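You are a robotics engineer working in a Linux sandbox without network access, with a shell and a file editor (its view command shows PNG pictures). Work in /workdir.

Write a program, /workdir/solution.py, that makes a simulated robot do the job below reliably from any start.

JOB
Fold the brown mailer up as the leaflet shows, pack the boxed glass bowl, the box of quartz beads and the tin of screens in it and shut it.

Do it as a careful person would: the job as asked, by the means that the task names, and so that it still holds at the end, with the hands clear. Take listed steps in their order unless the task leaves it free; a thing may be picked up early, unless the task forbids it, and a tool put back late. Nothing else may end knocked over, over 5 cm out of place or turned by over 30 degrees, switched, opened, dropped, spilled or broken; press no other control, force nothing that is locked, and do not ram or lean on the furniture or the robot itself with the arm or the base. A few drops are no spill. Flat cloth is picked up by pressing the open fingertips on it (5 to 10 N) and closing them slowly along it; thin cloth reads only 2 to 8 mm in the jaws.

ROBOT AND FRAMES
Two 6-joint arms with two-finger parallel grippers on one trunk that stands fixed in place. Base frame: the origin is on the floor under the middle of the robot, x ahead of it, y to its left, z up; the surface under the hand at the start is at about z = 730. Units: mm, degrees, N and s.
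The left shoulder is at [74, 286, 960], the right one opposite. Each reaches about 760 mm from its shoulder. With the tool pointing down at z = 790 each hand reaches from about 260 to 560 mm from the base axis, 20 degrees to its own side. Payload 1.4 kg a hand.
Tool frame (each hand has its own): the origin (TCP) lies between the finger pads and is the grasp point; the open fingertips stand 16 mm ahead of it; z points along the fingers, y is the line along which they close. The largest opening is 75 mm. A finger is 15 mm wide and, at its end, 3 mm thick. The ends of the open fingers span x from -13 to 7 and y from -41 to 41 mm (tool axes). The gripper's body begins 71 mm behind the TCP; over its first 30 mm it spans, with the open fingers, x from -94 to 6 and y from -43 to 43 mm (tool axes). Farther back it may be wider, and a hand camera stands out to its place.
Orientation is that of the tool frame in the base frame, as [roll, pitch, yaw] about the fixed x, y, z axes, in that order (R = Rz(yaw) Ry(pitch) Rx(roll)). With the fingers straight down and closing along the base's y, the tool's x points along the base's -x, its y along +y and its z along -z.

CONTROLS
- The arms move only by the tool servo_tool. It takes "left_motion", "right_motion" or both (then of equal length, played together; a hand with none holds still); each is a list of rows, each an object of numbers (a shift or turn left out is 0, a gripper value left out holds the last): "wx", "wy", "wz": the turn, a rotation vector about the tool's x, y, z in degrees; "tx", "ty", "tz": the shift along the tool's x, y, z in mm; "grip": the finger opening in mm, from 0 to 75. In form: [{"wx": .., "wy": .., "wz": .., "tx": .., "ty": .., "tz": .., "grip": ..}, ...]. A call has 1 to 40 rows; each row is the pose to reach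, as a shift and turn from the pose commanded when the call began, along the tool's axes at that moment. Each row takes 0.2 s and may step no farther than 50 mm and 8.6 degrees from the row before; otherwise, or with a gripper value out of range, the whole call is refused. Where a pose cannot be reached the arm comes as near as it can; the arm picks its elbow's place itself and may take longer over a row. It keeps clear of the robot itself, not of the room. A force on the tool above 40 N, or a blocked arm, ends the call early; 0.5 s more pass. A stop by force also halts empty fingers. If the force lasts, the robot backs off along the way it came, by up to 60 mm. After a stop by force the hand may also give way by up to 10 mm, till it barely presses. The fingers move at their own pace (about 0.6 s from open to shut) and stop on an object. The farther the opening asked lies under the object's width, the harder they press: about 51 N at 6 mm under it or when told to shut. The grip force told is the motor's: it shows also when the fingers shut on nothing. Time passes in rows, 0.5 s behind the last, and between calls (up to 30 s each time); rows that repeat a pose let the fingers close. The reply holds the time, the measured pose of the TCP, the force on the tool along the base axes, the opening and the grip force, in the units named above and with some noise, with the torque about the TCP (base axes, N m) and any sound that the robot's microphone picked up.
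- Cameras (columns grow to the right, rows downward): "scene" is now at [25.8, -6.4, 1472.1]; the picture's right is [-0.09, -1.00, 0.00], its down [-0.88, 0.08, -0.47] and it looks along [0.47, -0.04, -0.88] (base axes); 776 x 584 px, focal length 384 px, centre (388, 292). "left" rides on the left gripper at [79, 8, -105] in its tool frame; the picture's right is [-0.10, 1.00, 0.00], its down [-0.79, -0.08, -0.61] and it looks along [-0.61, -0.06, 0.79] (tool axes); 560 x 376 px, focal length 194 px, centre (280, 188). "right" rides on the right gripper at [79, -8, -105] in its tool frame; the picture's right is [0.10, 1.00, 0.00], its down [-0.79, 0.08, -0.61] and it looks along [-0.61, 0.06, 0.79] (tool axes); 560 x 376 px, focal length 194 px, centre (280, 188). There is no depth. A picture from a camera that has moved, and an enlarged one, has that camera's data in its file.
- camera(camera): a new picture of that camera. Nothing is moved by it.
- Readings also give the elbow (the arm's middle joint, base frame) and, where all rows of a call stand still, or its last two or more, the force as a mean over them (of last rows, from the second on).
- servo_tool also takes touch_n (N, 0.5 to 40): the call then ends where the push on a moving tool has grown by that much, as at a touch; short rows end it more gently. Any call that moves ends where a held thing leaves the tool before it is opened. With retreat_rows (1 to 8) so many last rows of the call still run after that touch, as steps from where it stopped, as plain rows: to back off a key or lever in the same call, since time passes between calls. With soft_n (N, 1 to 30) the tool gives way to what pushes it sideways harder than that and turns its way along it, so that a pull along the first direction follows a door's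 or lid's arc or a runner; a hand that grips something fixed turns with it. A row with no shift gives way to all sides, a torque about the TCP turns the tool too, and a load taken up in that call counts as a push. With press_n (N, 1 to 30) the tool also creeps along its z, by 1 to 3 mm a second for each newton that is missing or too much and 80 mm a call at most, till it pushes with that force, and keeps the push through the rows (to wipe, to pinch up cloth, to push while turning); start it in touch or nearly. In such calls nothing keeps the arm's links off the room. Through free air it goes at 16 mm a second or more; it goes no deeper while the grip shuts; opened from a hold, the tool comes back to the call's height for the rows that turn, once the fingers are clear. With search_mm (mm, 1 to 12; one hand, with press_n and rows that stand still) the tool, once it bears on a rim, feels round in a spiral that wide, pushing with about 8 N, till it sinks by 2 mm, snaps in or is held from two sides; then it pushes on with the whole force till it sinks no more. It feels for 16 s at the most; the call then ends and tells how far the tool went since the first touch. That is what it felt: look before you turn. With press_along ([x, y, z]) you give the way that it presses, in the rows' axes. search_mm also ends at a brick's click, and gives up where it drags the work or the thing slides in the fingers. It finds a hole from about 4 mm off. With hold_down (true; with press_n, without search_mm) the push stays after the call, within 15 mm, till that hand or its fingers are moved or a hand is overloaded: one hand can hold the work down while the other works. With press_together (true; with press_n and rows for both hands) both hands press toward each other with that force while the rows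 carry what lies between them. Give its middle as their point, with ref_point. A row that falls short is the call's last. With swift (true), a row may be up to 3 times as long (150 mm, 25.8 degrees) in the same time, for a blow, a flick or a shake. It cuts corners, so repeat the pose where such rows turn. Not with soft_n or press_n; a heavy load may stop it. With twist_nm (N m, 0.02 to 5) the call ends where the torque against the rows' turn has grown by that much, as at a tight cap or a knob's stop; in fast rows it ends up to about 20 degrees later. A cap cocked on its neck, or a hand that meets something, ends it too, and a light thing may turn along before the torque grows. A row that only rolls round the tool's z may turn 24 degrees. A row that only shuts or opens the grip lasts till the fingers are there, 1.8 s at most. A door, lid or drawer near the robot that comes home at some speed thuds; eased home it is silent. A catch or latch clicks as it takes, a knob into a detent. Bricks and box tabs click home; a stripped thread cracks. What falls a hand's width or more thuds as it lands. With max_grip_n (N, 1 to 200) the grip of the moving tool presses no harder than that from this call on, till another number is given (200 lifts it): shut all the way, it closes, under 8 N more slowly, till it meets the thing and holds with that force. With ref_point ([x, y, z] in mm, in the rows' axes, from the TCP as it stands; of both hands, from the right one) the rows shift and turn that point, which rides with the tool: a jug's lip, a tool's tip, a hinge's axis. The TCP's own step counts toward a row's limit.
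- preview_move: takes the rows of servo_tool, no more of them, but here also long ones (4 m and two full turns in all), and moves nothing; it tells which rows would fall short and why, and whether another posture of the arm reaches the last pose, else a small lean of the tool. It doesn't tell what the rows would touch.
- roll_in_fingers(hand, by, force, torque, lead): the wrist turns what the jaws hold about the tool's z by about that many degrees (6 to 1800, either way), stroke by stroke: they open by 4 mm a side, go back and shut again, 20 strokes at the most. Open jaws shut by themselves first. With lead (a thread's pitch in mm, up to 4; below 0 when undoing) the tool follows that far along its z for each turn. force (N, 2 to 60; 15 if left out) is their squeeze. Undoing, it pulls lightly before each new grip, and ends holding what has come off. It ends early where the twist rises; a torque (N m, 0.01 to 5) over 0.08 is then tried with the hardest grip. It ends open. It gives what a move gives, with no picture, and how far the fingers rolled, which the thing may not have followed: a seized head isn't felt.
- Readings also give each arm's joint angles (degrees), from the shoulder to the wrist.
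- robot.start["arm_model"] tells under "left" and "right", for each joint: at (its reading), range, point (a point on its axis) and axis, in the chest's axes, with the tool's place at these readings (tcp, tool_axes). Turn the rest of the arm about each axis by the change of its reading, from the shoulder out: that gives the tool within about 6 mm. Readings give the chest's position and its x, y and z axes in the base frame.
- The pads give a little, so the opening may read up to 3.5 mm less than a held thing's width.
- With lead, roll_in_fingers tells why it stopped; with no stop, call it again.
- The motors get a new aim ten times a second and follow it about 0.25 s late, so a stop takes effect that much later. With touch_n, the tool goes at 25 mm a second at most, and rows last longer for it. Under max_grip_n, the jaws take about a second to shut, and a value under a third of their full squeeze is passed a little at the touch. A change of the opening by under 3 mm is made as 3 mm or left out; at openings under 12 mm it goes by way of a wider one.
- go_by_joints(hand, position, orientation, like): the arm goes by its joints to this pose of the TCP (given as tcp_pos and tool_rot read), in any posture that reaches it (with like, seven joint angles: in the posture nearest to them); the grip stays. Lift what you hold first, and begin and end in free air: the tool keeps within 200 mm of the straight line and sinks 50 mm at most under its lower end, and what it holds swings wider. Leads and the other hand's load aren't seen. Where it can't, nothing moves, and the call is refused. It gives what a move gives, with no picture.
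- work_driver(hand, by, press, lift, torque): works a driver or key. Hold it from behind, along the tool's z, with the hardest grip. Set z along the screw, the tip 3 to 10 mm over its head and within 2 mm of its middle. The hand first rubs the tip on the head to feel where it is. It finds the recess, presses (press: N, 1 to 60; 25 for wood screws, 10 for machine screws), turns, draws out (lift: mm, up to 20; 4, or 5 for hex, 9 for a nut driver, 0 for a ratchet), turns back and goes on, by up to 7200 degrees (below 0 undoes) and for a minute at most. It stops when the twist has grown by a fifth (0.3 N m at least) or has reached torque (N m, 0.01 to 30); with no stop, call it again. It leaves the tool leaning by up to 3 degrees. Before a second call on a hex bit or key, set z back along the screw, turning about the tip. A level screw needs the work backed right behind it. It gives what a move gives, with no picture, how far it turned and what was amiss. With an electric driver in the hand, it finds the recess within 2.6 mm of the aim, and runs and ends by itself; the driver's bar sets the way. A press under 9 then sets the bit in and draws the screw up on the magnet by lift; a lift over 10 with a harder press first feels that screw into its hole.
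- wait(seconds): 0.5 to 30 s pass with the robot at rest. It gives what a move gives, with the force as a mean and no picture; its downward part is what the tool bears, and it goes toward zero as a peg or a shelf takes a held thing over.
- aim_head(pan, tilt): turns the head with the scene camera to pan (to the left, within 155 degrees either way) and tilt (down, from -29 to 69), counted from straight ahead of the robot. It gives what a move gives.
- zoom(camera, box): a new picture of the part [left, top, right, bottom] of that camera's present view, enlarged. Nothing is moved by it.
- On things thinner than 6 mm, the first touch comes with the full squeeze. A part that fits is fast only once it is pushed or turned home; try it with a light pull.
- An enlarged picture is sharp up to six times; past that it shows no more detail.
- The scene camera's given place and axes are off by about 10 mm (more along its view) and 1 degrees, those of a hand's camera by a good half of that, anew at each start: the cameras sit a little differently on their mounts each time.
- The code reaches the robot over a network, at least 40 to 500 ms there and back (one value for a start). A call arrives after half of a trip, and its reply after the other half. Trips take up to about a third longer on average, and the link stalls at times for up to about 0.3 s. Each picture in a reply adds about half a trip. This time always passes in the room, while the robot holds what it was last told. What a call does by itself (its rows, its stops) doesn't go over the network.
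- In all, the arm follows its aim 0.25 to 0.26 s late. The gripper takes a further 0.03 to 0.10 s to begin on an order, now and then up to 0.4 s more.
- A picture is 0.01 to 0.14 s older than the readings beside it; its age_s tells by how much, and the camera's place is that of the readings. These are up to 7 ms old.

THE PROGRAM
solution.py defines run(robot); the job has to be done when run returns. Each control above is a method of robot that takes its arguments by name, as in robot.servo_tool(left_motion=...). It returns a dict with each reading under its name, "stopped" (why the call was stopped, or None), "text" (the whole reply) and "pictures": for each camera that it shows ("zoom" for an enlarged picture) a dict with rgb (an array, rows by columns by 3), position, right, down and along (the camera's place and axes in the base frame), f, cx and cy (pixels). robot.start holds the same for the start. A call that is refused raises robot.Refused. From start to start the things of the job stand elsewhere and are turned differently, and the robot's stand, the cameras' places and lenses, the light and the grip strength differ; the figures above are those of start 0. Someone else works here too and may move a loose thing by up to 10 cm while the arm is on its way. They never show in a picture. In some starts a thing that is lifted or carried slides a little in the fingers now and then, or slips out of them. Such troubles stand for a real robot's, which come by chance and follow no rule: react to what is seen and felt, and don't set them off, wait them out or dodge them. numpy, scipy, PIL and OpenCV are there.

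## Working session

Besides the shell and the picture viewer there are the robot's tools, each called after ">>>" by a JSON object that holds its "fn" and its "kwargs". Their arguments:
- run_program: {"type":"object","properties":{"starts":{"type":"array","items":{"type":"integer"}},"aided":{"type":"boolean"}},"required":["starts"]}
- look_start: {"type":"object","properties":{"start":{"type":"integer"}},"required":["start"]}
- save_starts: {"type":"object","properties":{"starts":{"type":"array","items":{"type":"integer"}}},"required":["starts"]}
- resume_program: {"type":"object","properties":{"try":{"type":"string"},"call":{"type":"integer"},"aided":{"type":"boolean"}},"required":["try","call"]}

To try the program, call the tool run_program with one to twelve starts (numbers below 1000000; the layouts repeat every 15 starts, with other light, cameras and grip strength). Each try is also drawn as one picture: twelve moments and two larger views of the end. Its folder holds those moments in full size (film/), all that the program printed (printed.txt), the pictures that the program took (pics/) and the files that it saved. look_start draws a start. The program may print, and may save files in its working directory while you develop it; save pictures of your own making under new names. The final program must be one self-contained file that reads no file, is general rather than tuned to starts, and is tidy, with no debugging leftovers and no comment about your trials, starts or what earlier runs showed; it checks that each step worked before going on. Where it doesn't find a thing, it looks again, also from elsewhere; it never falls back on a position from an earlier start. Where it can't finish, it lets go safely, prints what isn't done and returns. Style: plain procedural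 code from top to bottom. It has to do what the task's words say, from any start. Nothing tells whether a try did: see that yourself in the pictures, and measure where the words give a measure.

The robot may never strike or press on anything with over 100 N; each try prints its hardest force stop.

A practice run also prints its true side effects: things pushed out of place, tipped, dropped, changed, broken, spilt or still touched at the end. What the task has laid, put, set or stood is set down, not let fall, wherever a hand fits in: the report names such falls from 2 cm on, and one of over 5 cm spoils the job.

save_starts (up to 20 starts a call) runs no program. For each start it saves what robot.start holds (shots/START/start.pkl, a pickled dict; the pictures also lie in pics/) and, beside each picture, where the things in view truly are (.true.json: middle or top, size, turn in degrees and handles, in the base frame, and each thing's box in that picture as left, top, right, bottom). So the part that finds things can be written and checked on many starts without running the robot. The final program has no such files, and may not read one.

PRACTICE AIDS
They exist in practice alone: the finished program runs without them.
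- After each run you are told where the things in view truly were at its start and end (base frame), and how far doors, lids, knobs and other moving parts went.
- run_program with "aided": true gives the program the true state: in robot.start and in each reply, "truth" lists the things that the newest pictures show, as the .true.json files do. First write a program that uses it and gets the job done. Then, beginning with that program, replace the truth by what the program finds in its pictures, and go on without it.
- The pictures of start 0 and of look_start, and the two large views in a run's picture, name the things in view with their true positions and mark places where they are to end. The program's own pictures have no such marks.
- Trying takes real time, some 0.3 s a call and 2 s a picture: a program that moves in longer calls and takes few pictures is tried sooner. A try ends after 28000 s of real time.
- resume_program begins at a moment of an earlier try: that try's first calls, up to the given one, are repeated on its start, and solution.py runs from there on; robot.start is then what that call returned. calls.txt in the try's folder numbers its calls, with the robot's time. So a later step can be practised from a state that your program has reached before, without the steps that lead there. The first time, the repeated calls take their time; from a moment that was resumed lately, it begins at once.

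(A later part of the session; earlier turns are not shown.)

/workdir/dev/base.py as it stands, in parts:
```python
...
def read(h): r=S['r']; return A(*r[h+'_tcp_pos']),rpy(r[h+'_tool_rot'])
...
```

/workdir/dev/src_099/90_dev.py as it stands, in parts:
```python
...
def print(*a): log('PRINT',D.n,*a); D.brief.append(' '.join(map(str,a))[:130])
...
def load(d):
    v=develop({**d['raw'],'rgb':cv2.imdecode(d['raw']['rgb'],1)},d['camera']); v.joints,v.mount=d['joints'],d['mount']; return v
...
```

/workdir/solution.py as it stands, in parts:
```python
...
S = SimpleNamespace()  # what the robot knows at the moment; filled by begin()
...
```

View /workdir/pics/packed_sheet.png

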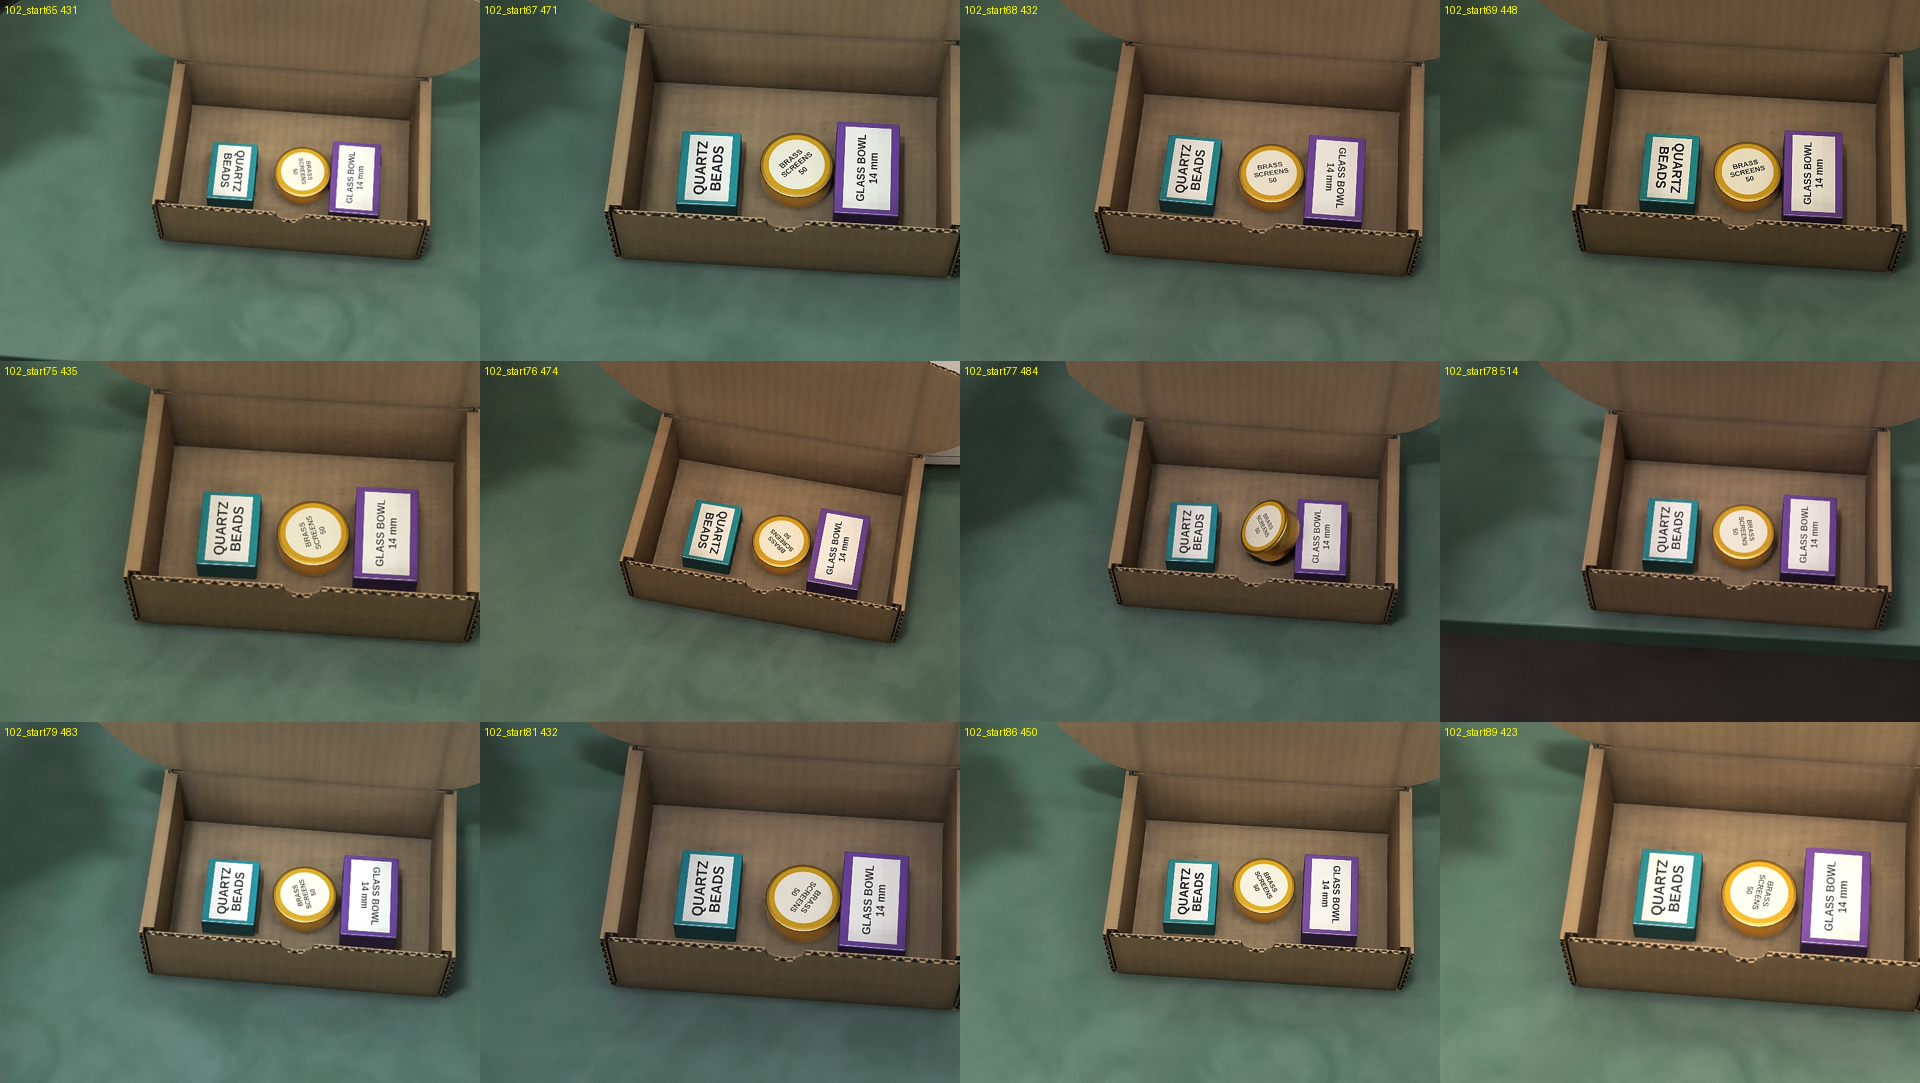

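View /workdir/runs/102_start78/film.png

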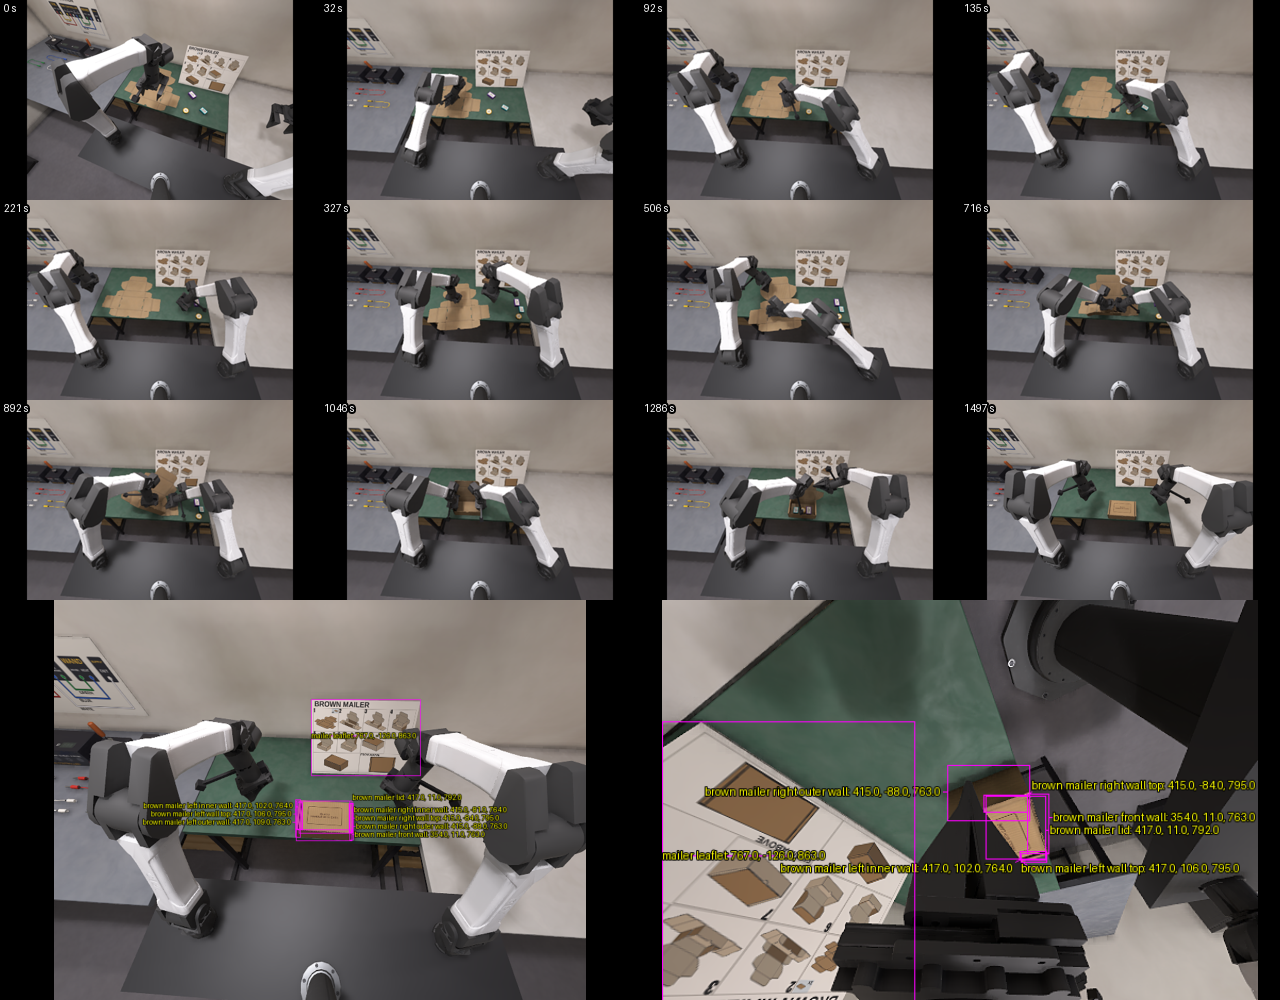

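```bash
cd /workdir; ls runs/102_start77/pics | grep png | tail -60 | tr '\n' ' '; echo; wc -l runs/102_start77/calls.txt; sed -n 365,440p runs/102_start77/calls.txt | cut -c1-220
```

```text
116_zoom.png 117_zoom.png 120_right.png 134_zoom.png 137_zoom.png 138_zoom.png 148_zoom.png 152_left.png 155_left.png 158_left.png 162_left.png 165_left.png 170_right.png 173_right.png 177_right.png 180_right.png 183_right.png 220_zoom.png 226_zoom.png 242_zoom.png 259_zoom.png 281_zoom.png 303_zoom.png 321_zoom.png 339_zoom.png 370_zoom.png 371_zoom.png 372_zoom.png 397_zoom.png 398_zoom.png 399_zoom.png 409_zoom.png 410_zoom.png 413_right.png 426_zoom.png 427_zoom.png 428_zoom.png 429_zoom.png 432_right.png 444_zoom.png 445_zoom.png 447_zoom.png 448_zoom.png 451_right.png 460_zoom.png 462_zoom.png 463_zoom.png 464_zoom.png 467_right.png 480_zoom.png 481_zoom.png 482_zoom.png 483_zoom.png 484_zoom.png 504_zoom.png 524_zoom.png 538_zoom.png 549_zoom.png 551_left.png 553_right.png 
496 runs/102_start77/calls.txt
365 876.9 s servo_tool
366 878.2 s servo_tool
367 887.0 s servo_tool
368 889.9 s servo_tool
369 890.7 s servo_tool
370 892.0 s servo_tool
371 894.1 s servo_tool
372 895.4 s servo_tool
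373 900.5 s servo_tool
374 900.6 s zoom
375 901.1 s zoom
376 901.4 s zoom
377 901.7 s zoom
378 904.9 s servo_tool
379 906.0 s wait
380 906.2 s camera
381 908.1 s servo_tool
382 909.2 s servo_tool
383 911.6 s servo_tool
384 912.9 s servo_tool
385 918.7 s servo_tool
386 921.6 s servo_tool
387 922.5 s servo_tool
388 923.7 s servo_tool
389 925.8 s servo_tool
390 927.0 s servo_tool
391 931.6 s servo_tool
392 931.7 s zoom
393 932.4 s zoom
394 935.6 s servo_tool
395 935.7 s zoom
396 936.0 s zoom
397 940.2 s servo_tool
398 941.4 s wait
399 941.5 s camera
400 943.7 s servo_tool
401 944.5 s servo_tool
402 948.4 s servo_tool
403 950.9 s servo_tool
404 953.3 s servo_tool
405 954.8 s servo_tool
406 958.6 s servo_tool
407 958.7 s zoom
408 962.2 s servo_tool
409 962.3 s zoom
410 962.6 s zoom
411 962.9 s zoom
412 967.2 s servo_tool
413 968.3 s wait
414 968.5 s camera
415 970.6 s servo_tool
416 971.5 s servo_tool
417 973.9 s servo_tool
418 975.2 s servo_tool
419 983.3 s servo_tool
420 986.1 s servo_tool
421 987.0 s servo_tool
422 988.5 s servo_tool
423 990.5 s servo_tool
424 991.8 s servo_tool
425 997.2 s servo_tool
426 997.4 s zoom
427 998.0 s zoom
428 998.3 s zoom
429 998.5 s zoom
430 998.8 s zoom
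431 1004.4 s servo_tool
432 1005.6 s servo_tool
433 1007.5 s servo_tool
434 1009.9 s servo_tool
435 1011.1 s servo_tool
436 1012.6 s servo_tool
437 1018.1 s servo_tool
438 1022.7 s wait
439 1026.4 s servo_tool
440 1030.4 s servo_tool
```

```bash
cd /workdir; grep -n "def item_in" -B75 -A95 solution.py
```

```text
1021-
1022-
1023-def fit_mailer(views, free, guesses):
1024-    """Moves the model until it is most like the views. `guesses` are sets of angles to try besides the known ones."""
1025-    state = {**S.angles, **dict(zip(('x', 'y', 'yaw'), place_of(S.box)))}
1026-    scales = {'x': 1, 'y': 1, 'yaw': .35, **{name: DEGREES_PER_MM.get(name, 1) for name in free}}
1027-    guessed = {name for guess in guesses for name in guess}
1028-
1029-    def merit(trial):
1030-        changes = {name: abs(trial[name] - S.angles[name]) for name in free}
1031-        return likeness(views, trial) - sum(.7 * change if name in guessed else 2 * change + .3 * change ** 2
1032-                                            for name, change in changes.items())
1033-
1034-    def best_of(state, options):
1035-        return max([state] + [{**state, **option} for option in options], key=merit)
1036-
1037-    def climb(state, names, steps):
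1038-        best = merit(state)
1039-        for step in steps:
1040-            for _ in range(6):
1041-                before = best
1042-                for name, sign in itertools.product(names, (1, -1)):
1043-                    trial = {**state, name: state[name] + sign * step * scales[name]}
1044-                    value = merit(trial)
1045-                    if value > best:
1046-                        state, best = trial, value
1047-                if best == before:
1048-                    break
1049-        return state
1050-
1051-    state = climb(best_of(state, guesses), ['x', 'y', 'yaw'] + ['back'] * ('back' in free), (18, 6, 2))
1052-    for names in {tuple(guess) for guess in guesses}:
1053-        state = best_of(state, [guess for guess in guesses if tuple(guess) == names])
1054-    for name in free:
1055-        state = best_of(state, [{name: state[name] + change * scales[name]} for change in range(-14, 15, 2)])
1056-    return climb(state, list(scales), (2, 1, .5))
1057-
1058-
1059-def misfit(view):
1060-    """The share of the model's outline that holds mat in the view."""
1061-    mask = silhouette(view, {name: S.box @ T for name, T in fold(S.angles).items()})
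1062-    rim = (cv2.erode(mask, np.ones((5, 5), 'u1')) > cv2.erode(mask, np.ones((25, 25), 'u1'))) & view.open
1063-    return 1 - view.card[rim].mean() if rim.sum() > 1000 else 1
1064-
1065-
1066-def angles_between(name, low, high):
1067-    return [{name: angle} for angle in np.arange(low, high + .1, 2.5)]
1068-
1069-
1070-def look(guesses=(), hands=()):
1071-    """Finds where the mailer lies and how far its loose panels stand, from a new picture."""
1072-    free = sorted(S.loose | {name for guess in guesses for name in guess})
1073-    for margin in (35, 130, 260):
1074-        before = S.box
1075-        dots = np.vstack([mailer_dots(S.box, {**S.angles, **guess})[::15] for guess in [{}, *guesses[::8]]])
1076-        views = [close_view(np.r_[dots + (margin, margin, 0), dots - (margin, margin, 0)])]
1077-        views = [weigh(view) for view in views + [hand_view(hand) for hand in hands]]
1078-        state = fit_mailer(views, free, guesses)
1079-        S.box = on_table(state['x'], state['y'], state['yaw'])
1080-        S.angles.update({name: state[name] for name in free})
1081-        if misfit(views[0]) < .2 and np.linalg.norm((S.box - before)[:, 3]) < margin:
1082-            return
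1083-    raise Trouble('the mailer does not look as it should')
1084-
1085-
1086-# ---------------------------------------------------------------------------------------------- the three things
1087-
1088-def item_colour(view, name):
1089-    if name == 'boxed glass bowl':
1090-        return (view.red > .1) & (view.blue > .3)
1091-    if name == 'box of quartz beads':
1092-        return (view.red < -.55) & (view.blue > -.12)
1093-    return (view.blue < -.75) & (view.red > -.15)
1094-
1095-
1096:def item_in(view, name, near=None):
1097-    """An item's place (x, y, yaw) by its coloured sides and white label, or None."""
1098-    item = ITEMS[name]
1099-    colour = item_colour(view, name)
1100-    pixels = np.argwhere(colour)[:, ::-1]
1101-    points = back_project(view, pixels, TABLE + item.height * .7)
1102-    low, high = S.table.min(axis=0) - 20, S.table.max(axis=0) + 20
1103-    keep = ((points[:, :2] > low) & (points[:, :2] < high)).all(axis=1) & (leaflet_gap(points) > 5)
1104-    if near is not None:
1105-        keep &= np.linalg.norm(points[:, :2] - near[:2], axis=1) < 170
1106-    pixels, points = pixels[keep], points[keep]
1107-    if len(points) < 12:
1108-        return None
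1109-    some = points[::len(points) // 200 + 1]
1110-    together = np.linalg.norm(points - some[(cdist(some, some) < 45).sum(axis=1).argmax()], axis=1) < 75
1111-    middle = (points[together].min(axis=0) + points[together].max(axis=0)) / 2
1112-    around = np.zeros(colour.shape, 'u1')
1113-    ring = [(*middle[:2], TABLE + item.height) + heading(a) * item.length * .9 for a in range(0, 360, 20)]
1114-    cv2.fillPoly(around, [np.int32(project(view, ring))], 1)
1115-    grey = (around > 0) & (np.abs(view.red) < .12) & (view.blue > -.3) & (view.blue < .25)
1116-    pale = grey & (view.rgb[..., 1] > .5 * np.percentile(np.r_[view.rgb[grey, 1], 0], 90))
1117-    _, labels, stats, _ = cv2.connectedComponentsWithStats(pale.astype('u1'), connectivity=4)
1118-    found = []
1119-    for i in 1 + np.flatnonzero(stats[1:, cv2.CC_STAT_AREA] > 30):
1120-        face = back_project(view, np.argwhere(labels == i)[:, ::-1], TABLE + item.height)
1121-        centre, (a, b), yaw = cv2.minAreaRect(np.float32(face[:, :2]))
1122-        found.append((np.hypot(max(a, b) - item.label[0], min(a, b) - item.label[1])
1123-                      + np.linalg.norm(centre - middle[:2]) / 4, *centre, wrap(yaw if a > b else yaw + 90, 180)))
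1124-    return vec(*min(found)[1:]) if found and min(found)[0] < 16 else None
1125-
1126-
1127-def table_view():
1128-    return close_view(np.insert(S.table, 2, TABLE, axis=1))
1129-
1130-
1131-def hides(hand, point):
1132-    balls, eye = present_balls(hand), (S.scene_error @ S.overview.given)[:3, 3]
1133-    return (np.linalg.norm(np.cross(balls[:, :3] - eye, unit(point - eye)), axis=1) - balls[:, 3]).min() < 32
1134-
1135-
1136-def find_item(name):
1137-    """Looks for an item where it lay, all over the table, with the hands out of the way, and from the hands."""
1138-    for attempt in range(4):
1139-        if attempt == 2:
1140-            for hand in HANDS:
1141-                park(hand)
1142-        place = S.items.get(name) if attempt == 0 else item_in(table_view(), name)
1143-        for _ in range(2):
1144-            if place is not None:
1145-                near, middle = place, vec(*place[:2], TABLE + 15)
1146-                for hand in HANDS:
1147-                    if hides(hand, middle):
1148-                        park(hand)
1149-                place = item_in(close_view(middle + [(110, 110, 0), (-110, -110, 0)]), name, near)
1150-                if place is not None and np.linalg.norm((place - near)[:2]) < 25:
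1151-                    S.items[name] = place
1152-                    return place
1153-    for move, hand in itertools.product((park, stand_by), HANDS[::-1]):
1154-        move(hand)
1155-        place = item_in(hand_view(hand), name)
1156-        if place is not None:
1157-            S.items[name] = place
1158-            return place
1159-    raise Trouble(f'the {name} is not in sight')
1160-# ---------------------------------------------------------------------------------------------- holds and grips
1161-
1162-def fingertip(point, towards, tilt, camera):
1163-    """Shut fingers with their lowest corner at a point."""
1164-    R = lean(towards, tilt, camera)
1165-    return pose(R, point, tip=vec(.5 - 5 * np.clip(R[2, 0] * 10, -1, 1), -2 * np.clip(R[2, 1] * 10, -1, 1), 16))
1166-
1167-
1168-def pushing(p, *force):
1169-    return p._replace(force=vec(*force))
1170-
1171-
1172-def hold_down(hand, p, weight):
1173-    travel(hand, shifted(p, (0, 0, 67)))
1174-    go(hand, shifted(p, (0, 0, 9)), p)
1175-    go(hand, pushing(p, 0, 0, -weight), step=5)
1176-
1177-
1178-def lift_off(hand, p, height=67):
1179-    go(hand, shifted(p, (0, 0, 2)), shifted(p, (0, 0, 7)), step=6)
1180-    go(hand, shifted(p, (0, 0, height)))
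1181-
1182-
1183-def floor_hold(hand, y):
1184-    s = SIDE[hand]
1185-    return fingertip((-10, s * y, CARD), s * 122, 24, s * 92)
1186-
1187-
1188-def check_grip(hand, what):
1189-    if jaws(hand) < .8:
1190-        raise Trouble(f'the {hand} hand missed the {what}')
1191-
```

```bash
cd /workdir; cat > dev/sheet.py <<'E'
import sys
from PIL import Image,ImageDraw
d=sys.argv[1]; names=sys.argv[2:]; tiles=[]
for n in names:
    im=Image.open(f'{d}/pics/{n}.png').convert('RGB'); w,h=im.size
    im=im.resize((480,int(480*h/w))); ImageDraw.Draw(im).text((4,4),n,fill=(255,255,0)); tiles.append(im)
H=max(t.size[1] for t in tiles); S=Image.new('RGB',(480*4,H*((len(tiles)+3)//4)))
for i,t in enumerate(tiles): S.paste(t,(480*(i%4),H*(i//4)))
S.save('pics/sheet.png')
E
python3 dev/sheet.py runs/102_start77 410_zoom 413_right 426_zoom 427_zoom 432_right 444_zoom 447_zoom 451_right 460_zoom 467_right 480_zoom 484_zoom; grep -n "^Item\|^ITEMS" -A4 solution.py
```

```text
123:Item = namedtuple('Item', 'length width height label berth')
124:ITEMS = {'tin of screens': Item(44, 44, 17, (32, 31), 0),
125-         'boxed glass bowl': Item(62, 38, 24, (54, 28), -48),
126-         'box of quartz beads': Item(50, 36, 18, (44, 27), 48)}
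127-
128-
```

View /workdir/pics/sheet.png

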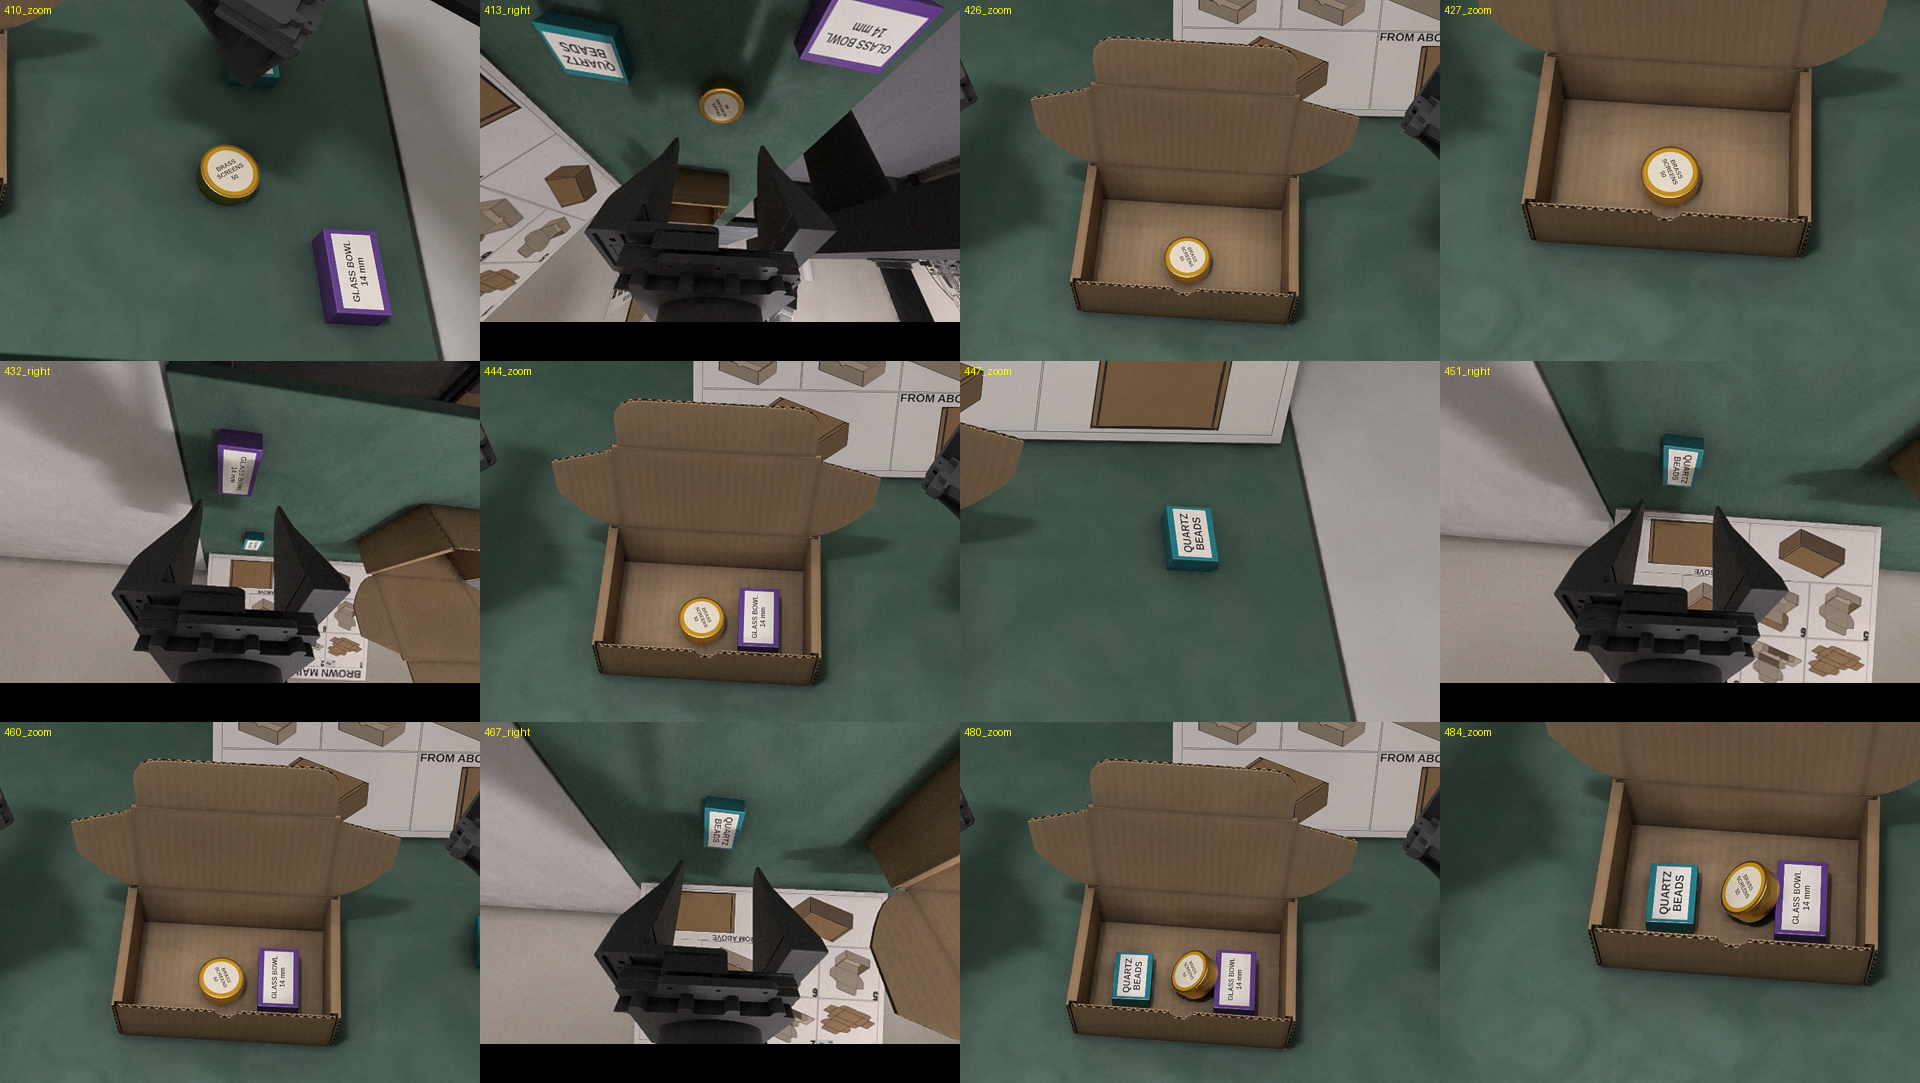

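```bash
cd /workdir; grep -n "LEAF" src/dry.py | head -3 | cut -c1-700; python3 - <<'E'
import json,glob
for k in range(15):
    for f in sorted(glob.glob(f'shots/*/pics/*.true.json')+glob.glob('start*/pics/*.true.json')):
        try: n=int(f.split('/')[1]) if f.startswith('shots') else int(f.split('/')[0][5:])
        except: continue
        if n%15!=k: continue
        t=json.load(open(f)); t=t if isinstance(t,list) else t.get('things',t)
        l=[x for x in t if isinstance(x,dict) and 'leaflet' in x.get('name','')]
        if l: print(k,n,l[0].get('centre'),l[0].get('yaw')); break
E
cat src/90_dev.py | head -90; grep -n -i "tin\|bead\|bowl" runs/099_start61/log.txt | cut -c1-220 | tail -24
```

```text
50:    x,y=LEAF[k]; S.leaflet=Leaflet(on_table(x,y-210,0),420)
77:LEAF=[(553,-75),(485,-65),(582,10),(662,70),(594,98),(610,-134),(578,-82),(538,98),(554,-146),(586,18),(638,-34),(602,-122),(546,34),(550,-74),(562,-58)]
0 0 [649.0, -285.0, 863.0] -90.0
1 1 [580.0, -273.0, 863.0] -88.0
# ================================================================ DEV ONLY
import pickle, time, traceback, sys, builtins, copy
DEV_LINE=sys._getframe().f_lineno
np.set_printoptions(precision=1,suppress=True,linewidth=200)
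cv2.setNumThreads(1)
D=SimpleNamespace(n=0,ang={},box=None,told={},toldb=None,log=open('log.txt','w'),t0=time.time(),things={},T0=np.eye(4),looks=0,views=[],skip=None,brief=[],help=True,aided=False,stop=None)
def log(*a): builtins.print(*a,file=D.log,flush=True)
def print(*a): log('PRINT',D.n,*a); D.brief.append(' '.join(map(str,a))[:130])
NAMES={'front wall':'front','back wall':'back','lid':'lid','tuck flap':'tuck'}
for _h in HANDS: NAMES.update({f'{_h} {k}':f'{_h} {v}' for k,v in (('front ear','front ear'),('back ear','back ear'),('outer wall','outer'),('wall top','top'),('inner wall','inner'),('lid wing','wing'))})
def short(n): return n[0].upper()+''.join(w[0] for w in n.split()[1:]) if ' ' in n else n
def absorb(r):
    t={t['name']:t for t in r.get('truth',[])}; D.aided|=bool(t)
    D.ang.update({NAMES[k[13:]]:v['now'] for k,v in t.items() if 'now' in v and k[13:] in NAMES})
    if 'brown mailer' in t:
        m=t['brown mailer']; pts=[((0,0),m['centre'])]+[(p,t['brown mailer '+n]['pivot']) for n,p in (('front wall',(-61.5,0)),('back wall',(61.5,0)),('left outer wall',(0,98)),('right outer wall',(0,-98))) if 'brown mailer '+n in t]
        y=m['yaw']+90; R=rotation((0,0,y))[:2,:2]; c=np.mean([np.array(q[:2])-R@p for p,q in pts],0)
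        if len(pts)>3:
            a=np.array([p for p,q in pts],float); b=np.array([q[:2] for p,q in pts],float); a-=a.mean(0); b-=b.mean(0); y2=np.degrees(np.arctan2((a[:,0]*b[:,1]-a[:,1]*b[:,0]).sum(),(a*b).sum())); y+=np.clip(wrap(y2-y),-.5,.5)*.6
        D.box=vec(*c,wrap(y)); D.tilt=m['tilt']
    for n in list(ITEMS)+['mailer leaflet']:
        if n in t:
            p=vec(*t[n]['centre'],t[n]['yaw'],t[n]['tilt']); o=D.things.get(n); D.things[n]=p
            if o is not None and np.linalg.norm((p-o)[:3])>3 and S.__dict__.get('carried')!=n and not(n in S.items and in_mailer(n)): log('THING MOVED',D.__dict__.get('seen '+n),D.n,n,o,p,site())
            D.__dict__['seen '+n]=D.n
def world(p): return place_of(D.T0@on_table(*p))
def site(k=3): return '<'.join([f'{f.name}:{f.lineno}' for f in traceback.extract_stack()[::-1] if f.filename.endswith('solution.py') and f.lineno<DEV_LINE and f.name not in ('call','play','go','swing','travel','<lambda>','achieve','run')][:k])
_call=call
def call(name,**kw):
    try: r=_call(name,**kw)
    except Trouble as e: log('REFUSED',D.n,site(),str(e)[:200]); raise
    D.n+=1; absorb(r)
    ex=[l[:110] for l in r['text'].split('\n') if l and not l.startswith(('left_','right_','chest','head','clock','left joints','right joints','stops so','truth'))]
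    if ex and name in('servo_tool','wait','go_by_joints'): log('   !',D.n,*ex)
    if r.get('stopped'): log('STOP',D.n,site(),r['stopped'][:70])
    return r
def state():
    ch={k:v for k,v in D.ang.items() if abs(v-D.told.get(k,0))>1.4}; D.told.update(ch); s=' '.join(f'{short(k)}={v:.0f}' for k,v in ch.items())
    if D.box is not None and (D.toldb is None or np.abs(D.box-D.toldb).max()>1.3): D.toldb=D.box; s+=f' box{world(D.box).round().astype(int)}'+(f't{D.tilt}' if D.tilt else '')
    return s
_go,_travel,_wait=go,travel,wait
def go(hand,*poses,**kw):
    room=min(joint_room(ideal_joints(hand,p,S.box)) for p in poses)
    try: _go(hand,*poses,**kw)
    finally:
        p=poses[-1]; log(D.n,site(1),hand[0],put(p.frame,p.tip).round().astype(int),'e',miss_of(hand,p).round().astype(int),'F',(S.box[:3,:3].T@S.reply[hand+'_ft_force']).round().astype(int),f'w{jaws(hand):.1f}/{S.reply[hand+"_gripper_force"]:.0f}',state(),f'ROOM{room:.0f}' if room<2 else '')
def travel(hand,p):
    t=time.process_time(); _travel(hand,p); s=state(); t=time.process_time()-t
    if s or t>3: log(D.n,'travel',site(2),hand[0],s,f'{t:.0f}s')
def wait(seconds):
    _wait(seconds); s=state()
    if s: log(D.n,'wait',s)
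def keep(name,obj): pickle.dump(obj,open(name+'.pkl','wb'))
_develop=develop
def develop(picture,camera):
    v=_develop(picture,camera); v.raw={k:picture[k] for k in ('rgb','position','right','down','along','f','cx','cy')}; D.views=D.views[-5:]+[v]; return v
def light(v): return dict(raw={**v.raw,'rgb':cv2.imencode('.jpg',v.raw['rgb'],[cv2.IMWRITE_JPEG_QUALITY,97,cv2.IMWRITE_JPEG_SAMPLING_FACTOR,cv2.IMWRITE_JPEG_SAMPLING_FACTOR_444])[1]},camera=v.camera,joints=getattr(v,'joints',None),mount=getattr(v,'mount',None))
def load(d):
    v=develop({**d['raw'],'rgb':cv2.imdecode(d['raw']['rgb'],1)},d['camera']); v.joints,v.mount=d['joints'],d['mount']; return v
def snap():
    s={k:copy.deepcopy(v) for k,v in S.__dict__.items() if k not in('robot','reply','views','start_view','overview','leaflet')}
    s.update(leaflet=tuple(S.leaflet),reply={k:v for k,v in S.reply.items() if k.startswith(HANDS)}); return s
_survey,_fit_errors,_look,_find_item,_achieve,_keep_at,_get_ready,_run,_hand_view=survey,fit_errors,look,find_item,achieve,keep_at,get_ready,run,hand_view
def survey():
    _survey(); keep('overview',light(S.overview))
    if D.aided: D.T0=S.box@inverse(on_table(*D.box))
    log('SURVEY',place_of(S.box),D.box,'leaflet',put(S.leaflet.frame,(0,S.leaflet.width/2,0)),place_of(S.leaflet.frame)[2].round(),'table',S.table.min(0),S.table.max(0))
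def fit_errors():
    B=S.box; t=time.process_time(); _fit_errors(); D.T0=S.box@inverse(B)@D.T0
    log('CALIB',D.n,[len(v) for v in S.views.values()],place_of(S.box),D.box,f'{time.process_time()-t:.0f}s')
def look(guesses=(),hands=()):
    before=snap(); t=time.process_time(); D.views=[]; bad=None
    try: _look(guesses,hands)
    except Trouble as e: bad=e
    t=time.process_time()-t; D.looks+=1; free=sorted(S.loose|{n for g in guesses for n in g})
    keep(f'look{D.looks:02d}',dict(S=before,views=[light(v) for v in D.views[:1+len(hands)]],guesses=guesses,box=world(D.box) if D.aided else None,ang=dict(D.ang),fit=(place_of(S.box),dict(S.angles)),where=site(),what=D.__dict__.get('what')))
    if not D.aided:
        log('LOOK',D.looks,D.n,place_of(S.box),*[f'{short(k)}={S.angles[k]:.0f}' for k in free],f'{t:.0f}s',bad or '')
        if bad: raise bad
        return
    e=place_of(S.box)-world(D.box); ea={k:S.angles[k]-D.ang.get(k,0) for k in S.angles}
    wrong=bad or np.abs(e/(3.5,3.5,1.7)).max()>1 or any(abs(ea[k])>(4 if k in('front','back','lid') else 7) for k in free)
    log('LOOK',D.looks,D.n,'WRONG' if wrong else 'ok','e',e,*[f'{short(k)}={D.ang.get(k,0):.0f}{v:+.0f}' for k,v in ea.items() if k in free or abs(v)>4],f'{t:.0f}s',bad or '')
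    if wrong and D.help: S.box=on_table(*world(D.box)); S.angles.update({k:D.ang.get(k,0) for k in free})
    elif bad: raise bad
def item_err(name,p):
    e=p-world(D.things[name][[0,1,3]]); e[2]=wrap(e[2],180)*(name!='tin of screens'); return e
def find_item(name):
    p=_find_item(name); e=item_err(name,p) if name in D.things else None; log('ITEM',D.n,name,p,e)
    if e is not None and np.abs(e).max()>3.5:
26:ITEM 74 boxed glass bowl [ 394.7 -146.5  -22.6] [-1.   1.3 -0.4]
27:HANDITEM 77 boxed glass bowl [ 395.  -149.6  -23. ] [-0.7 -1.9 -0.8]
37:ITEM 91 boxed glass bowl [ 394.4 -364.8   -0.1] [-1.6  1.9  0.1]
217:ITEM 345 tin of screens [ 406.8 -255.9   39. ] [-1.1  1.6  0. ]
225:STEP 354 pack the tin of screens clock 907 real 2003 cpu 59 [388.5  12.5  -8.5]
226:TRY 1 pack the tin of screens
227:ITEM 356 tin of screens [ 407.  -256.   -85.8] [-0.9  1.5 -0. ]
228:HANDITEM 359 tin of screens [ 406.7 -255.9   10.6] [-1.2  1.6  0. ]
238:ITEM 372 tin of screens [383.6  13.9 -85.8] [0.7 0.4 0. ]
239:ITEM 373 boxed glass bowl [ 393.9 -365.6   -0.1] [-1.7  1.9  0.1]
240:STEP 373 pack the boxed glass bowl clock 946 real 2060 cpu 61 [388.5  12.   -8.7]
241:TRY 1 pack the boxed glass bowl
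242:ITEM 374 boxed glass bowl [ 393.9 -365.6   -0.1] [-1.7  1.9  0.1]
243:HANDITEM 377 boxed glass bowl [ 392.6 -368.1   -0.1] [-2.9 -0.6  0.1]
253:ITEM 390 boxed glass bowl [378.2 -35.4  -8.7] [ 0.6  1.  -0.5]
254:ITEM 391 box of quartz beads [ 295.2 -282.9   45.1] [-1.6  2.2 -0.7]
255:STEP 391 pack the box of quartz beads clock 979 real 2131 cpu 64 [387.5  11.   -8. ]
256:TRY 1 pack the box of quartz beads
257:ITEM 392 box of quartz beads [ 295.2 -282.9   45.2] [-1.6  2.2 -0.6]
258:HANDITEM 395 box of quartz beads [ 295.2 -284.2   45.2] [-1.6  1.  -0.6]
268:ITEM 408 box of quartz beads [391.8  62.2  -8.5] [ 0.8  0.7 -0.3]
269:ITEM 409 tin of screens [383.3  11.4 -37.6] [ 1.4  0.8 -0. ]
270:ITEM 410 boxed glass bowl [377.6 -33.3  -9. ] [1.  1.1 0.2]
271:ITEM 411 box of quartz beads [391.8  62.2  -8.5] [ 0.7  0.7 -0.3]
```

```bash
cd /workdir; cat > dev/berths.py <<'E'
import re,glob,sys,numpy as np
np.set_printoptions(precision=1,suppress=True,linewidth=200)
def nums(s): return np.array([float(x) for x in re.findall(r'-?\d+\.?\d*',s)])
rows=[]
for d in sorted(sum((glob.glob(f'runs/{r}_start*') for r in sys.argv[1:]),[])):
    try: L=open(d+'/log.txt').read().split('\n')
    except: continue
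    box=None; out={}; stage=None
    for i,l in enumerate(L):
        if l.startswith('STEP') and ('pack the' in l or 'fold the left wing' in l):
            box=nums(l[l.rindex('['):]); stage=l.split('the ')[1][:5]
        if l.startswith('ITEM') and box is not None and stage in('tin o','boxed','box o'):
            name=l.split(' ',2)[2][:5]; a=re.findall(r'\[[^\]]*\]',l)
            if len(a)<2: continue
            p=nums(a[0]); c,s=np.cos(np.radians(box[2])),np.sin(np.radians(box[2])); q=p[:2]-box[:2]
            q=np.array([c*q[0]+s*q[1],-s*q[0]+c*q[1]])
            if abs(q[1])<90: out.setdefault(name,[]).append(np.r_[q,(p[2]-box[2]+90)%180-90])
    if len(out)==3:
        r=np.r_[out['tin o'][0][:2],out['tin o'][-1][:2],out['boxed'][0],out['boxed'][-1][1],out['box o'][0]]; rows.append(r); print(d[5:],r)
print('mean',np.mean(rows,0)); print('sd  ',np.std(rows,0))
E
python3 dev/berths.py 090 099; sed -n 228,268p runs/099_start61/log.txt | cut -c1-170
```

```text
090_start30 [ -1.8   0.3  -0.4  -1.8  -3.2 -50.3   0.3 -48.   -3.4  48.1  -0.6]
090_start31 [ -1.6   0.3  -0.9  -2.1  -4.  -49.7   0.5 -46.3  -2.8  47.1  -1.3]
090_start32 [ -3.   -0.2  -2.4  -3.9  -4.  -47.4   0.5 -45.2  -3.3  50.9  -0.7]
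090_start33 [ -0.6   1.4   0.8   1.7  -2.2 -45.5  -0.3 -42.4  -4.8  53.7  -1.5]
090_start34 [ -2.2  -0.   -2.1  -0.2  -4.2 -48.6  -0.7 -45.3  -4.   52.2  -1.3]
090_start35 [ -4.5  -1.3  -4.2  -1.3  -5.  -51.5   1.3 -47.3  -7.5  50.    0.2]
090_start36 [ -4.8  -0.7  -3.9  -1.7  -4.7 -52.2   1.3 -48.3  -6.5  47.7   0.4]
090_start39 [ -4.9   1.2   0.4  -0.9  -6.4 -49.4   1.5 -45.2  -6.2  51.5  -0.1]
090_start40 [ -4.5   0.3  -4.   -1.6  -5.  -47.8  -0.2 -44.1  -5.6  52.4  -1.2]
090_start41 [ -2.    0.4   9.5  -0.9  -5.5 -50.3   1.3 -45.6  -6.6  52.4  -0.1]
090_start43 [  2.1   2.6   1.6   1.8  -3.3 -46.9  -0.4 -43.   -4.8  54.   -0.5]
090_start44 [ -4.6   0.4  -3.4  -0.9  -4.5 -49.6   0.3 -45.4  -4.2  50.8  -1.2]
099_start48 [ -0.9   1.5  -0.9  -2.4  -3.6 -46.   -0.4 -43.7  -4.6  52.9  -1.2]
099_start60 [ -4.3   0.7  -4.4  -0.8  -4.2 -47.4   0.2 -45.6  -5.8  49.7  -0.4]
099_start61 [ -5.1   0.7  -4.2  -0.2  -3.  -48.4   0.  -45.2  -2.9  51.3  -0.5]
099_start62 [ -2.3  -0.8  -1.2  -2.4  -1.1 -49.8   0.8 -47.5  -2.7  48.4  -0.1]
099_start63 [ -0.6   1.2   0.1  -2.8  -3.9 -46.9  -0.3 -43.9  -3.8  52.6  -1.5]
099_start64 [ -2.3   0.6  -1.8  -2.6  -3.6 -47.7  -0.2 -44.5  -4.1  52.4  -0.8]
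099_start66 [ -4.9  -0.8  -2.6  -1.   -5.3 -52.2   1.6 -46.7  -6.8  49.2  -0.1]
099_start70 [ -1.5   0.7   0.9  -0.6  -3.8 -47.8   0.1 -44.8  -4.9  53.4  -0.5]
099_start71 [ -2.3   1.7  -1.9  -2.3  -4.1 -47.6   0.4 -43.5  -5.1  52.9  -0.7]
099_start72 [ -1.7   0.7  -1.8  -0.1  -5.6 -45.8  -0.4 -42.9  -4.6  53.1  -1.2]
099_start73 [ -4.    1.1  -2.6  -0.3  -4.8 -47.6  -0.1 -45.   -4.5  51.7  -0.3]
099_start74 [ -1.9   2.8  -1.5  -3.   -5.9 -47.1   0.3 -44.3  -4.1  53.4  -1.2]
mean [ -2.7   0.6  -1.3  -1.3  -4.2 -48.5   0.3 -45.1  -4.7  51.3  -0.7]
sd   [1.8 1.  2.8 1.3 1.2 1.9 0.7 1.6 1.3 2.  0.5]
HANDITEM 359 tin of screens [ 406.7 -255.9   10.6] [-1.2  1.6  0. ]
360 pick_up:1678 r [  58 -263   17] e [ 1 -2  1] F [1 1 2] w70.1/0  
361 pick_up:1681 r [  58 -263   13] e [ 0 -1  1] F [ 0 -1  3] w70.1/0  
362 pick_up:1682 r [  58 -263   13] e [ 1 -1  0] F [0 0 2] w42.9/21  
363 pick_up:1686 r [  58 -263   41] e [ 0 -1 -2] F [ 3  0 -3] w42.9/22  
365 put_down:1702 r [-5  0 17] e [ 0 -1  2] F [-1 -2  3] w42.9/21  
366 put_down:1703 r [-5  0 15] e [ 0 -1  2] F [-1 -1  1] w42.9/21  
367 put_down:1706 r [-5  0 16] e [0 0 1] F [-1 -1  0] w51.9/0  
368 put_down:1708 r [ -5   0 101] e [ 0  0 -2] F [ 0 -1 -2] w51.9/0  
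LOOK 20 371 ok e [-1.3  0.5 -0.5] 0s 
ITEM 372 tin of screens [383.6  13.9 -85.8] [0.7 0.4 0. ]
ITEM 373 boxed glass bowl [ 393.9 -365.6   -0.1] [-1.7  1.9  0.1]
STEP 373 pack the boxed glass bowl clock 946 real 2060 cpu 61 [388.5  12.   -8.7]
TRY 1 pack the boxed glass bowl
ITEM 374 boxed glass bowl [ 393.9 -365.6   -0.1] [-1.7  1.9  0.1]
HANDITEM 377 boxed glass bowl [ 392.6 -368.1   -0.1] [-2.9 -0.6  0.1]
378 pick_up:1678 r [  62 -374   24] e [0 0 1] F [-1  1  2] w63.7/0  
379 pick_up:1681 r [  62 -374   13] e [0 0 1] F [0 0 2] w63.7/0  
380 pick_up:1682 r [  62 -374   13] e [0 0 0] F [-1 -1  0] w37.0/21  
381 pick_up:1686 r [  62 -374   41] e [ 0 -1 -1] F [ 2  0 -4] w37.0/20  
383 put_down:1702 r [ -5 -48  17] e [ 0 -1  1] F [0 0 2] w37.0/21  
384 put_down:1703 r [ -5 -48  15] e [ 0 -1  1] F [ 0 -1  2] w37.0/21  
385 put_down:1706 r [ -5 -48  16] e [0 0 1] F [-2 -4  2] w46.0/0  box[389  10  -8] 
386 put_down:1708 r [ -5 -48 101] e [ 0  0 -3] F [ 0  0 -3] w46.0/0  
LOOK 21 389 ok e [-1.3  0.8  0.2] 0s 
ITEM 390 boxed glass bowl [378.2 -35.4  -8.7] [ 0.6  1.  -0.5]
ITEM 391 box of quartz beads [ 295.2 -282.9   45.1] [-1.6  2.2 -0.7]
STEP 391 pack the box of quartz beads clock 979 real 2131 cpu 64 [387.5  11.   -8. ]
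TRY 1 pack the box of quartz beads
ITEM 392 box of quartz beads [ 295.2 -282.9   45.2] [-1.6  2.2 -0.6]
HANDITEM 395 box of quartz beads [ 295.2 -284.2   45.2] [-1.6  1.  -0.6]
396 pick_up:1678 r [ -50 -305   18] e [-1 -1  0] F [-1  0  3] w62.1/0  
397 pick_up:1681 r [ -50 -305   13] e [ 0 -2  1] F [0 1 2] w62.1/0  
398 pick_up:1682 r [ -50 -305   13] e [ 0 -1  0] F [1 0 0] w35.4/24  
399 pick_up:1686 r [ -50 -305   41] e [ 0  0 -1] F [ 1 -1 -3] w35.4/24  
401 put_down:1702 r [-5 48 17] e [1 0 2] F [1 0 2] w35.4/24  
402 put_down:1703 r [-5 48 15] e [ 1 -1  2] F [-1  0  3] w35.4/24  
403 put_down:1706 r [-5 48 16] e [ 1 -1  0] F [ 0 -2  2] w44.4/0  box[389  13  -8] 
404 put_down:1708 r [ -5  48 101] e [ 0 -1 -2] F [ 0  0 -2] w44.4/0  
LOOK 22 407 ok e [-1.3  0.5 -0.1] 0s 
ITEM 408 box of quartz beads [391.8  62.2  -8.5] [ 0.8  0.7 -0.3]
```

```bash
cd /workdir; grep -h "THING MOVED" runs/099_*/log.txt runs/090_*/log.txt | cut -c1-200 | grep leaflet; python3 - <<'E'
import pickle,glob,json
for k in range(15):
    best=None
    for d in glob.glob('runs/09[09]_start*'):
        n=int(d.split('start')[1])
        if n%15==k:
            try: L=open(d+'/log.txt').read()
            except: continue
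            s=[l for l in L.split('\n') if l.startswith('SURVEY')]
            if s: print(k,n,s[0][s[0].index('leaflet'):][:50]); break
E
grep -n "def arm_balls" -B3 -A32 solution.py
```

```text
THING MOVED 131 362 mailer leaflet [ 580. -273.  863.  -88.    0.] [ 593. -266.  863.  -91.    0.] hover_over:1626<pick_up:1639<pack:1700
0 30 leaflet [548.9 -68.5 730. ] -1.0 table [ 189.2 -49
1 31 leaflet [494.4 -72.9 730. ] 2.0 table [ 215.2 -503
2 62 leaflet [602.3  56.7 730. ] 2.0 table [ 260.2 -380
3 63 leaflet [686.3  95.5 730. ] 4.0 table [ 349.5 -343
4 64 leaflet [584.8  89.8 730. ] 1.0 table [ 246. -339.
5 35 leaflet [ 599.2 -119.5  730. ] -1.0 table [ 237. -
6 36 leaflet [562.3 -54.4 730. ] 1.0 table [ 205.9 -480
9 39 leaflet [566.2  22.5 730. ] 4.0 table [ 243.4 -402
10 70 leaflet [628.6 -11.1 730. ] -2.0 table [ 285. -438
11 41 leaflet [ 601.1 -117.1  730. ] 1.0 table [ 241.2 -
12 72 leaflet [525.  27. 730.] 0.0 table [ 177. -396.] [
13 73 leaflet [577.5 -57.4 730. ] 1.0 table [ 207.5 -489
14 74 leaflet [577.  -23.3 730. ] -8.0 table [ 243.2 -50
328-    return np.array(balls)
329-
330-
331:def arm_balls(hand, arm, width):
332-    """Balls that fill the hand, wrist and forearm, in the base frame."""
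333-    balls = hand_balls(hand, round(width))
334-    elbow, knuckle, wrist = arm.pivots[2:5]
335-    link, rise = unit(wrist - knuckle), arm.axes[4]
336-    return np.r_[np.c_[put(arm.tool, balls[:, :3]), balls[:, 3]],
337-                 [(*(knuckle + link * (102 * t - 27) + rise * (10 + 61 * t)), 32) for t in np.linspace(0, 1, 5)],
338-                 [(*(knuckle + 52 * link), 41)],
339-                 [(*p, 30) for p in np.linspace(knuckle, elbow, 9)]]
340-
341-
342-def upper_arm_balls(arm):
343-    base, shoulder, elbow = arm.pivots[:3]
344-    return np.array([(*p, 45) for p in np.linspace(shoulder, elbow, 7)] + [(*(base - 40 * UP), 55)])
345-
346-
347-def present_balls(hand):
348-    arm = true_arm(hand, read_joints(hand))
349-    return np.r_[arm_balls(hand, arm, jaws(hand)), upper_arm_balls(arm)]
350-
351-
352-def gap_between(balls, others):
353-    return (cdist(balls[:, :3], others[:, :3]) - balls[:, 3:] - others[:, 3]).min()
354-
355-
356-# ---------------------------------------------------------------------------------------------- moving
357-
358-Pose = namedtuple('Pose', 'frame width tip force')  # `tip` is the point of the tool that pushes with `force`
359-LEVERS = vec(8, 8, 6, 4, 3.5, 2)  # about how many mm a degree of each joint moves the hand
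360-
361-
362-def call(name, **arguments):
363-    try:
```

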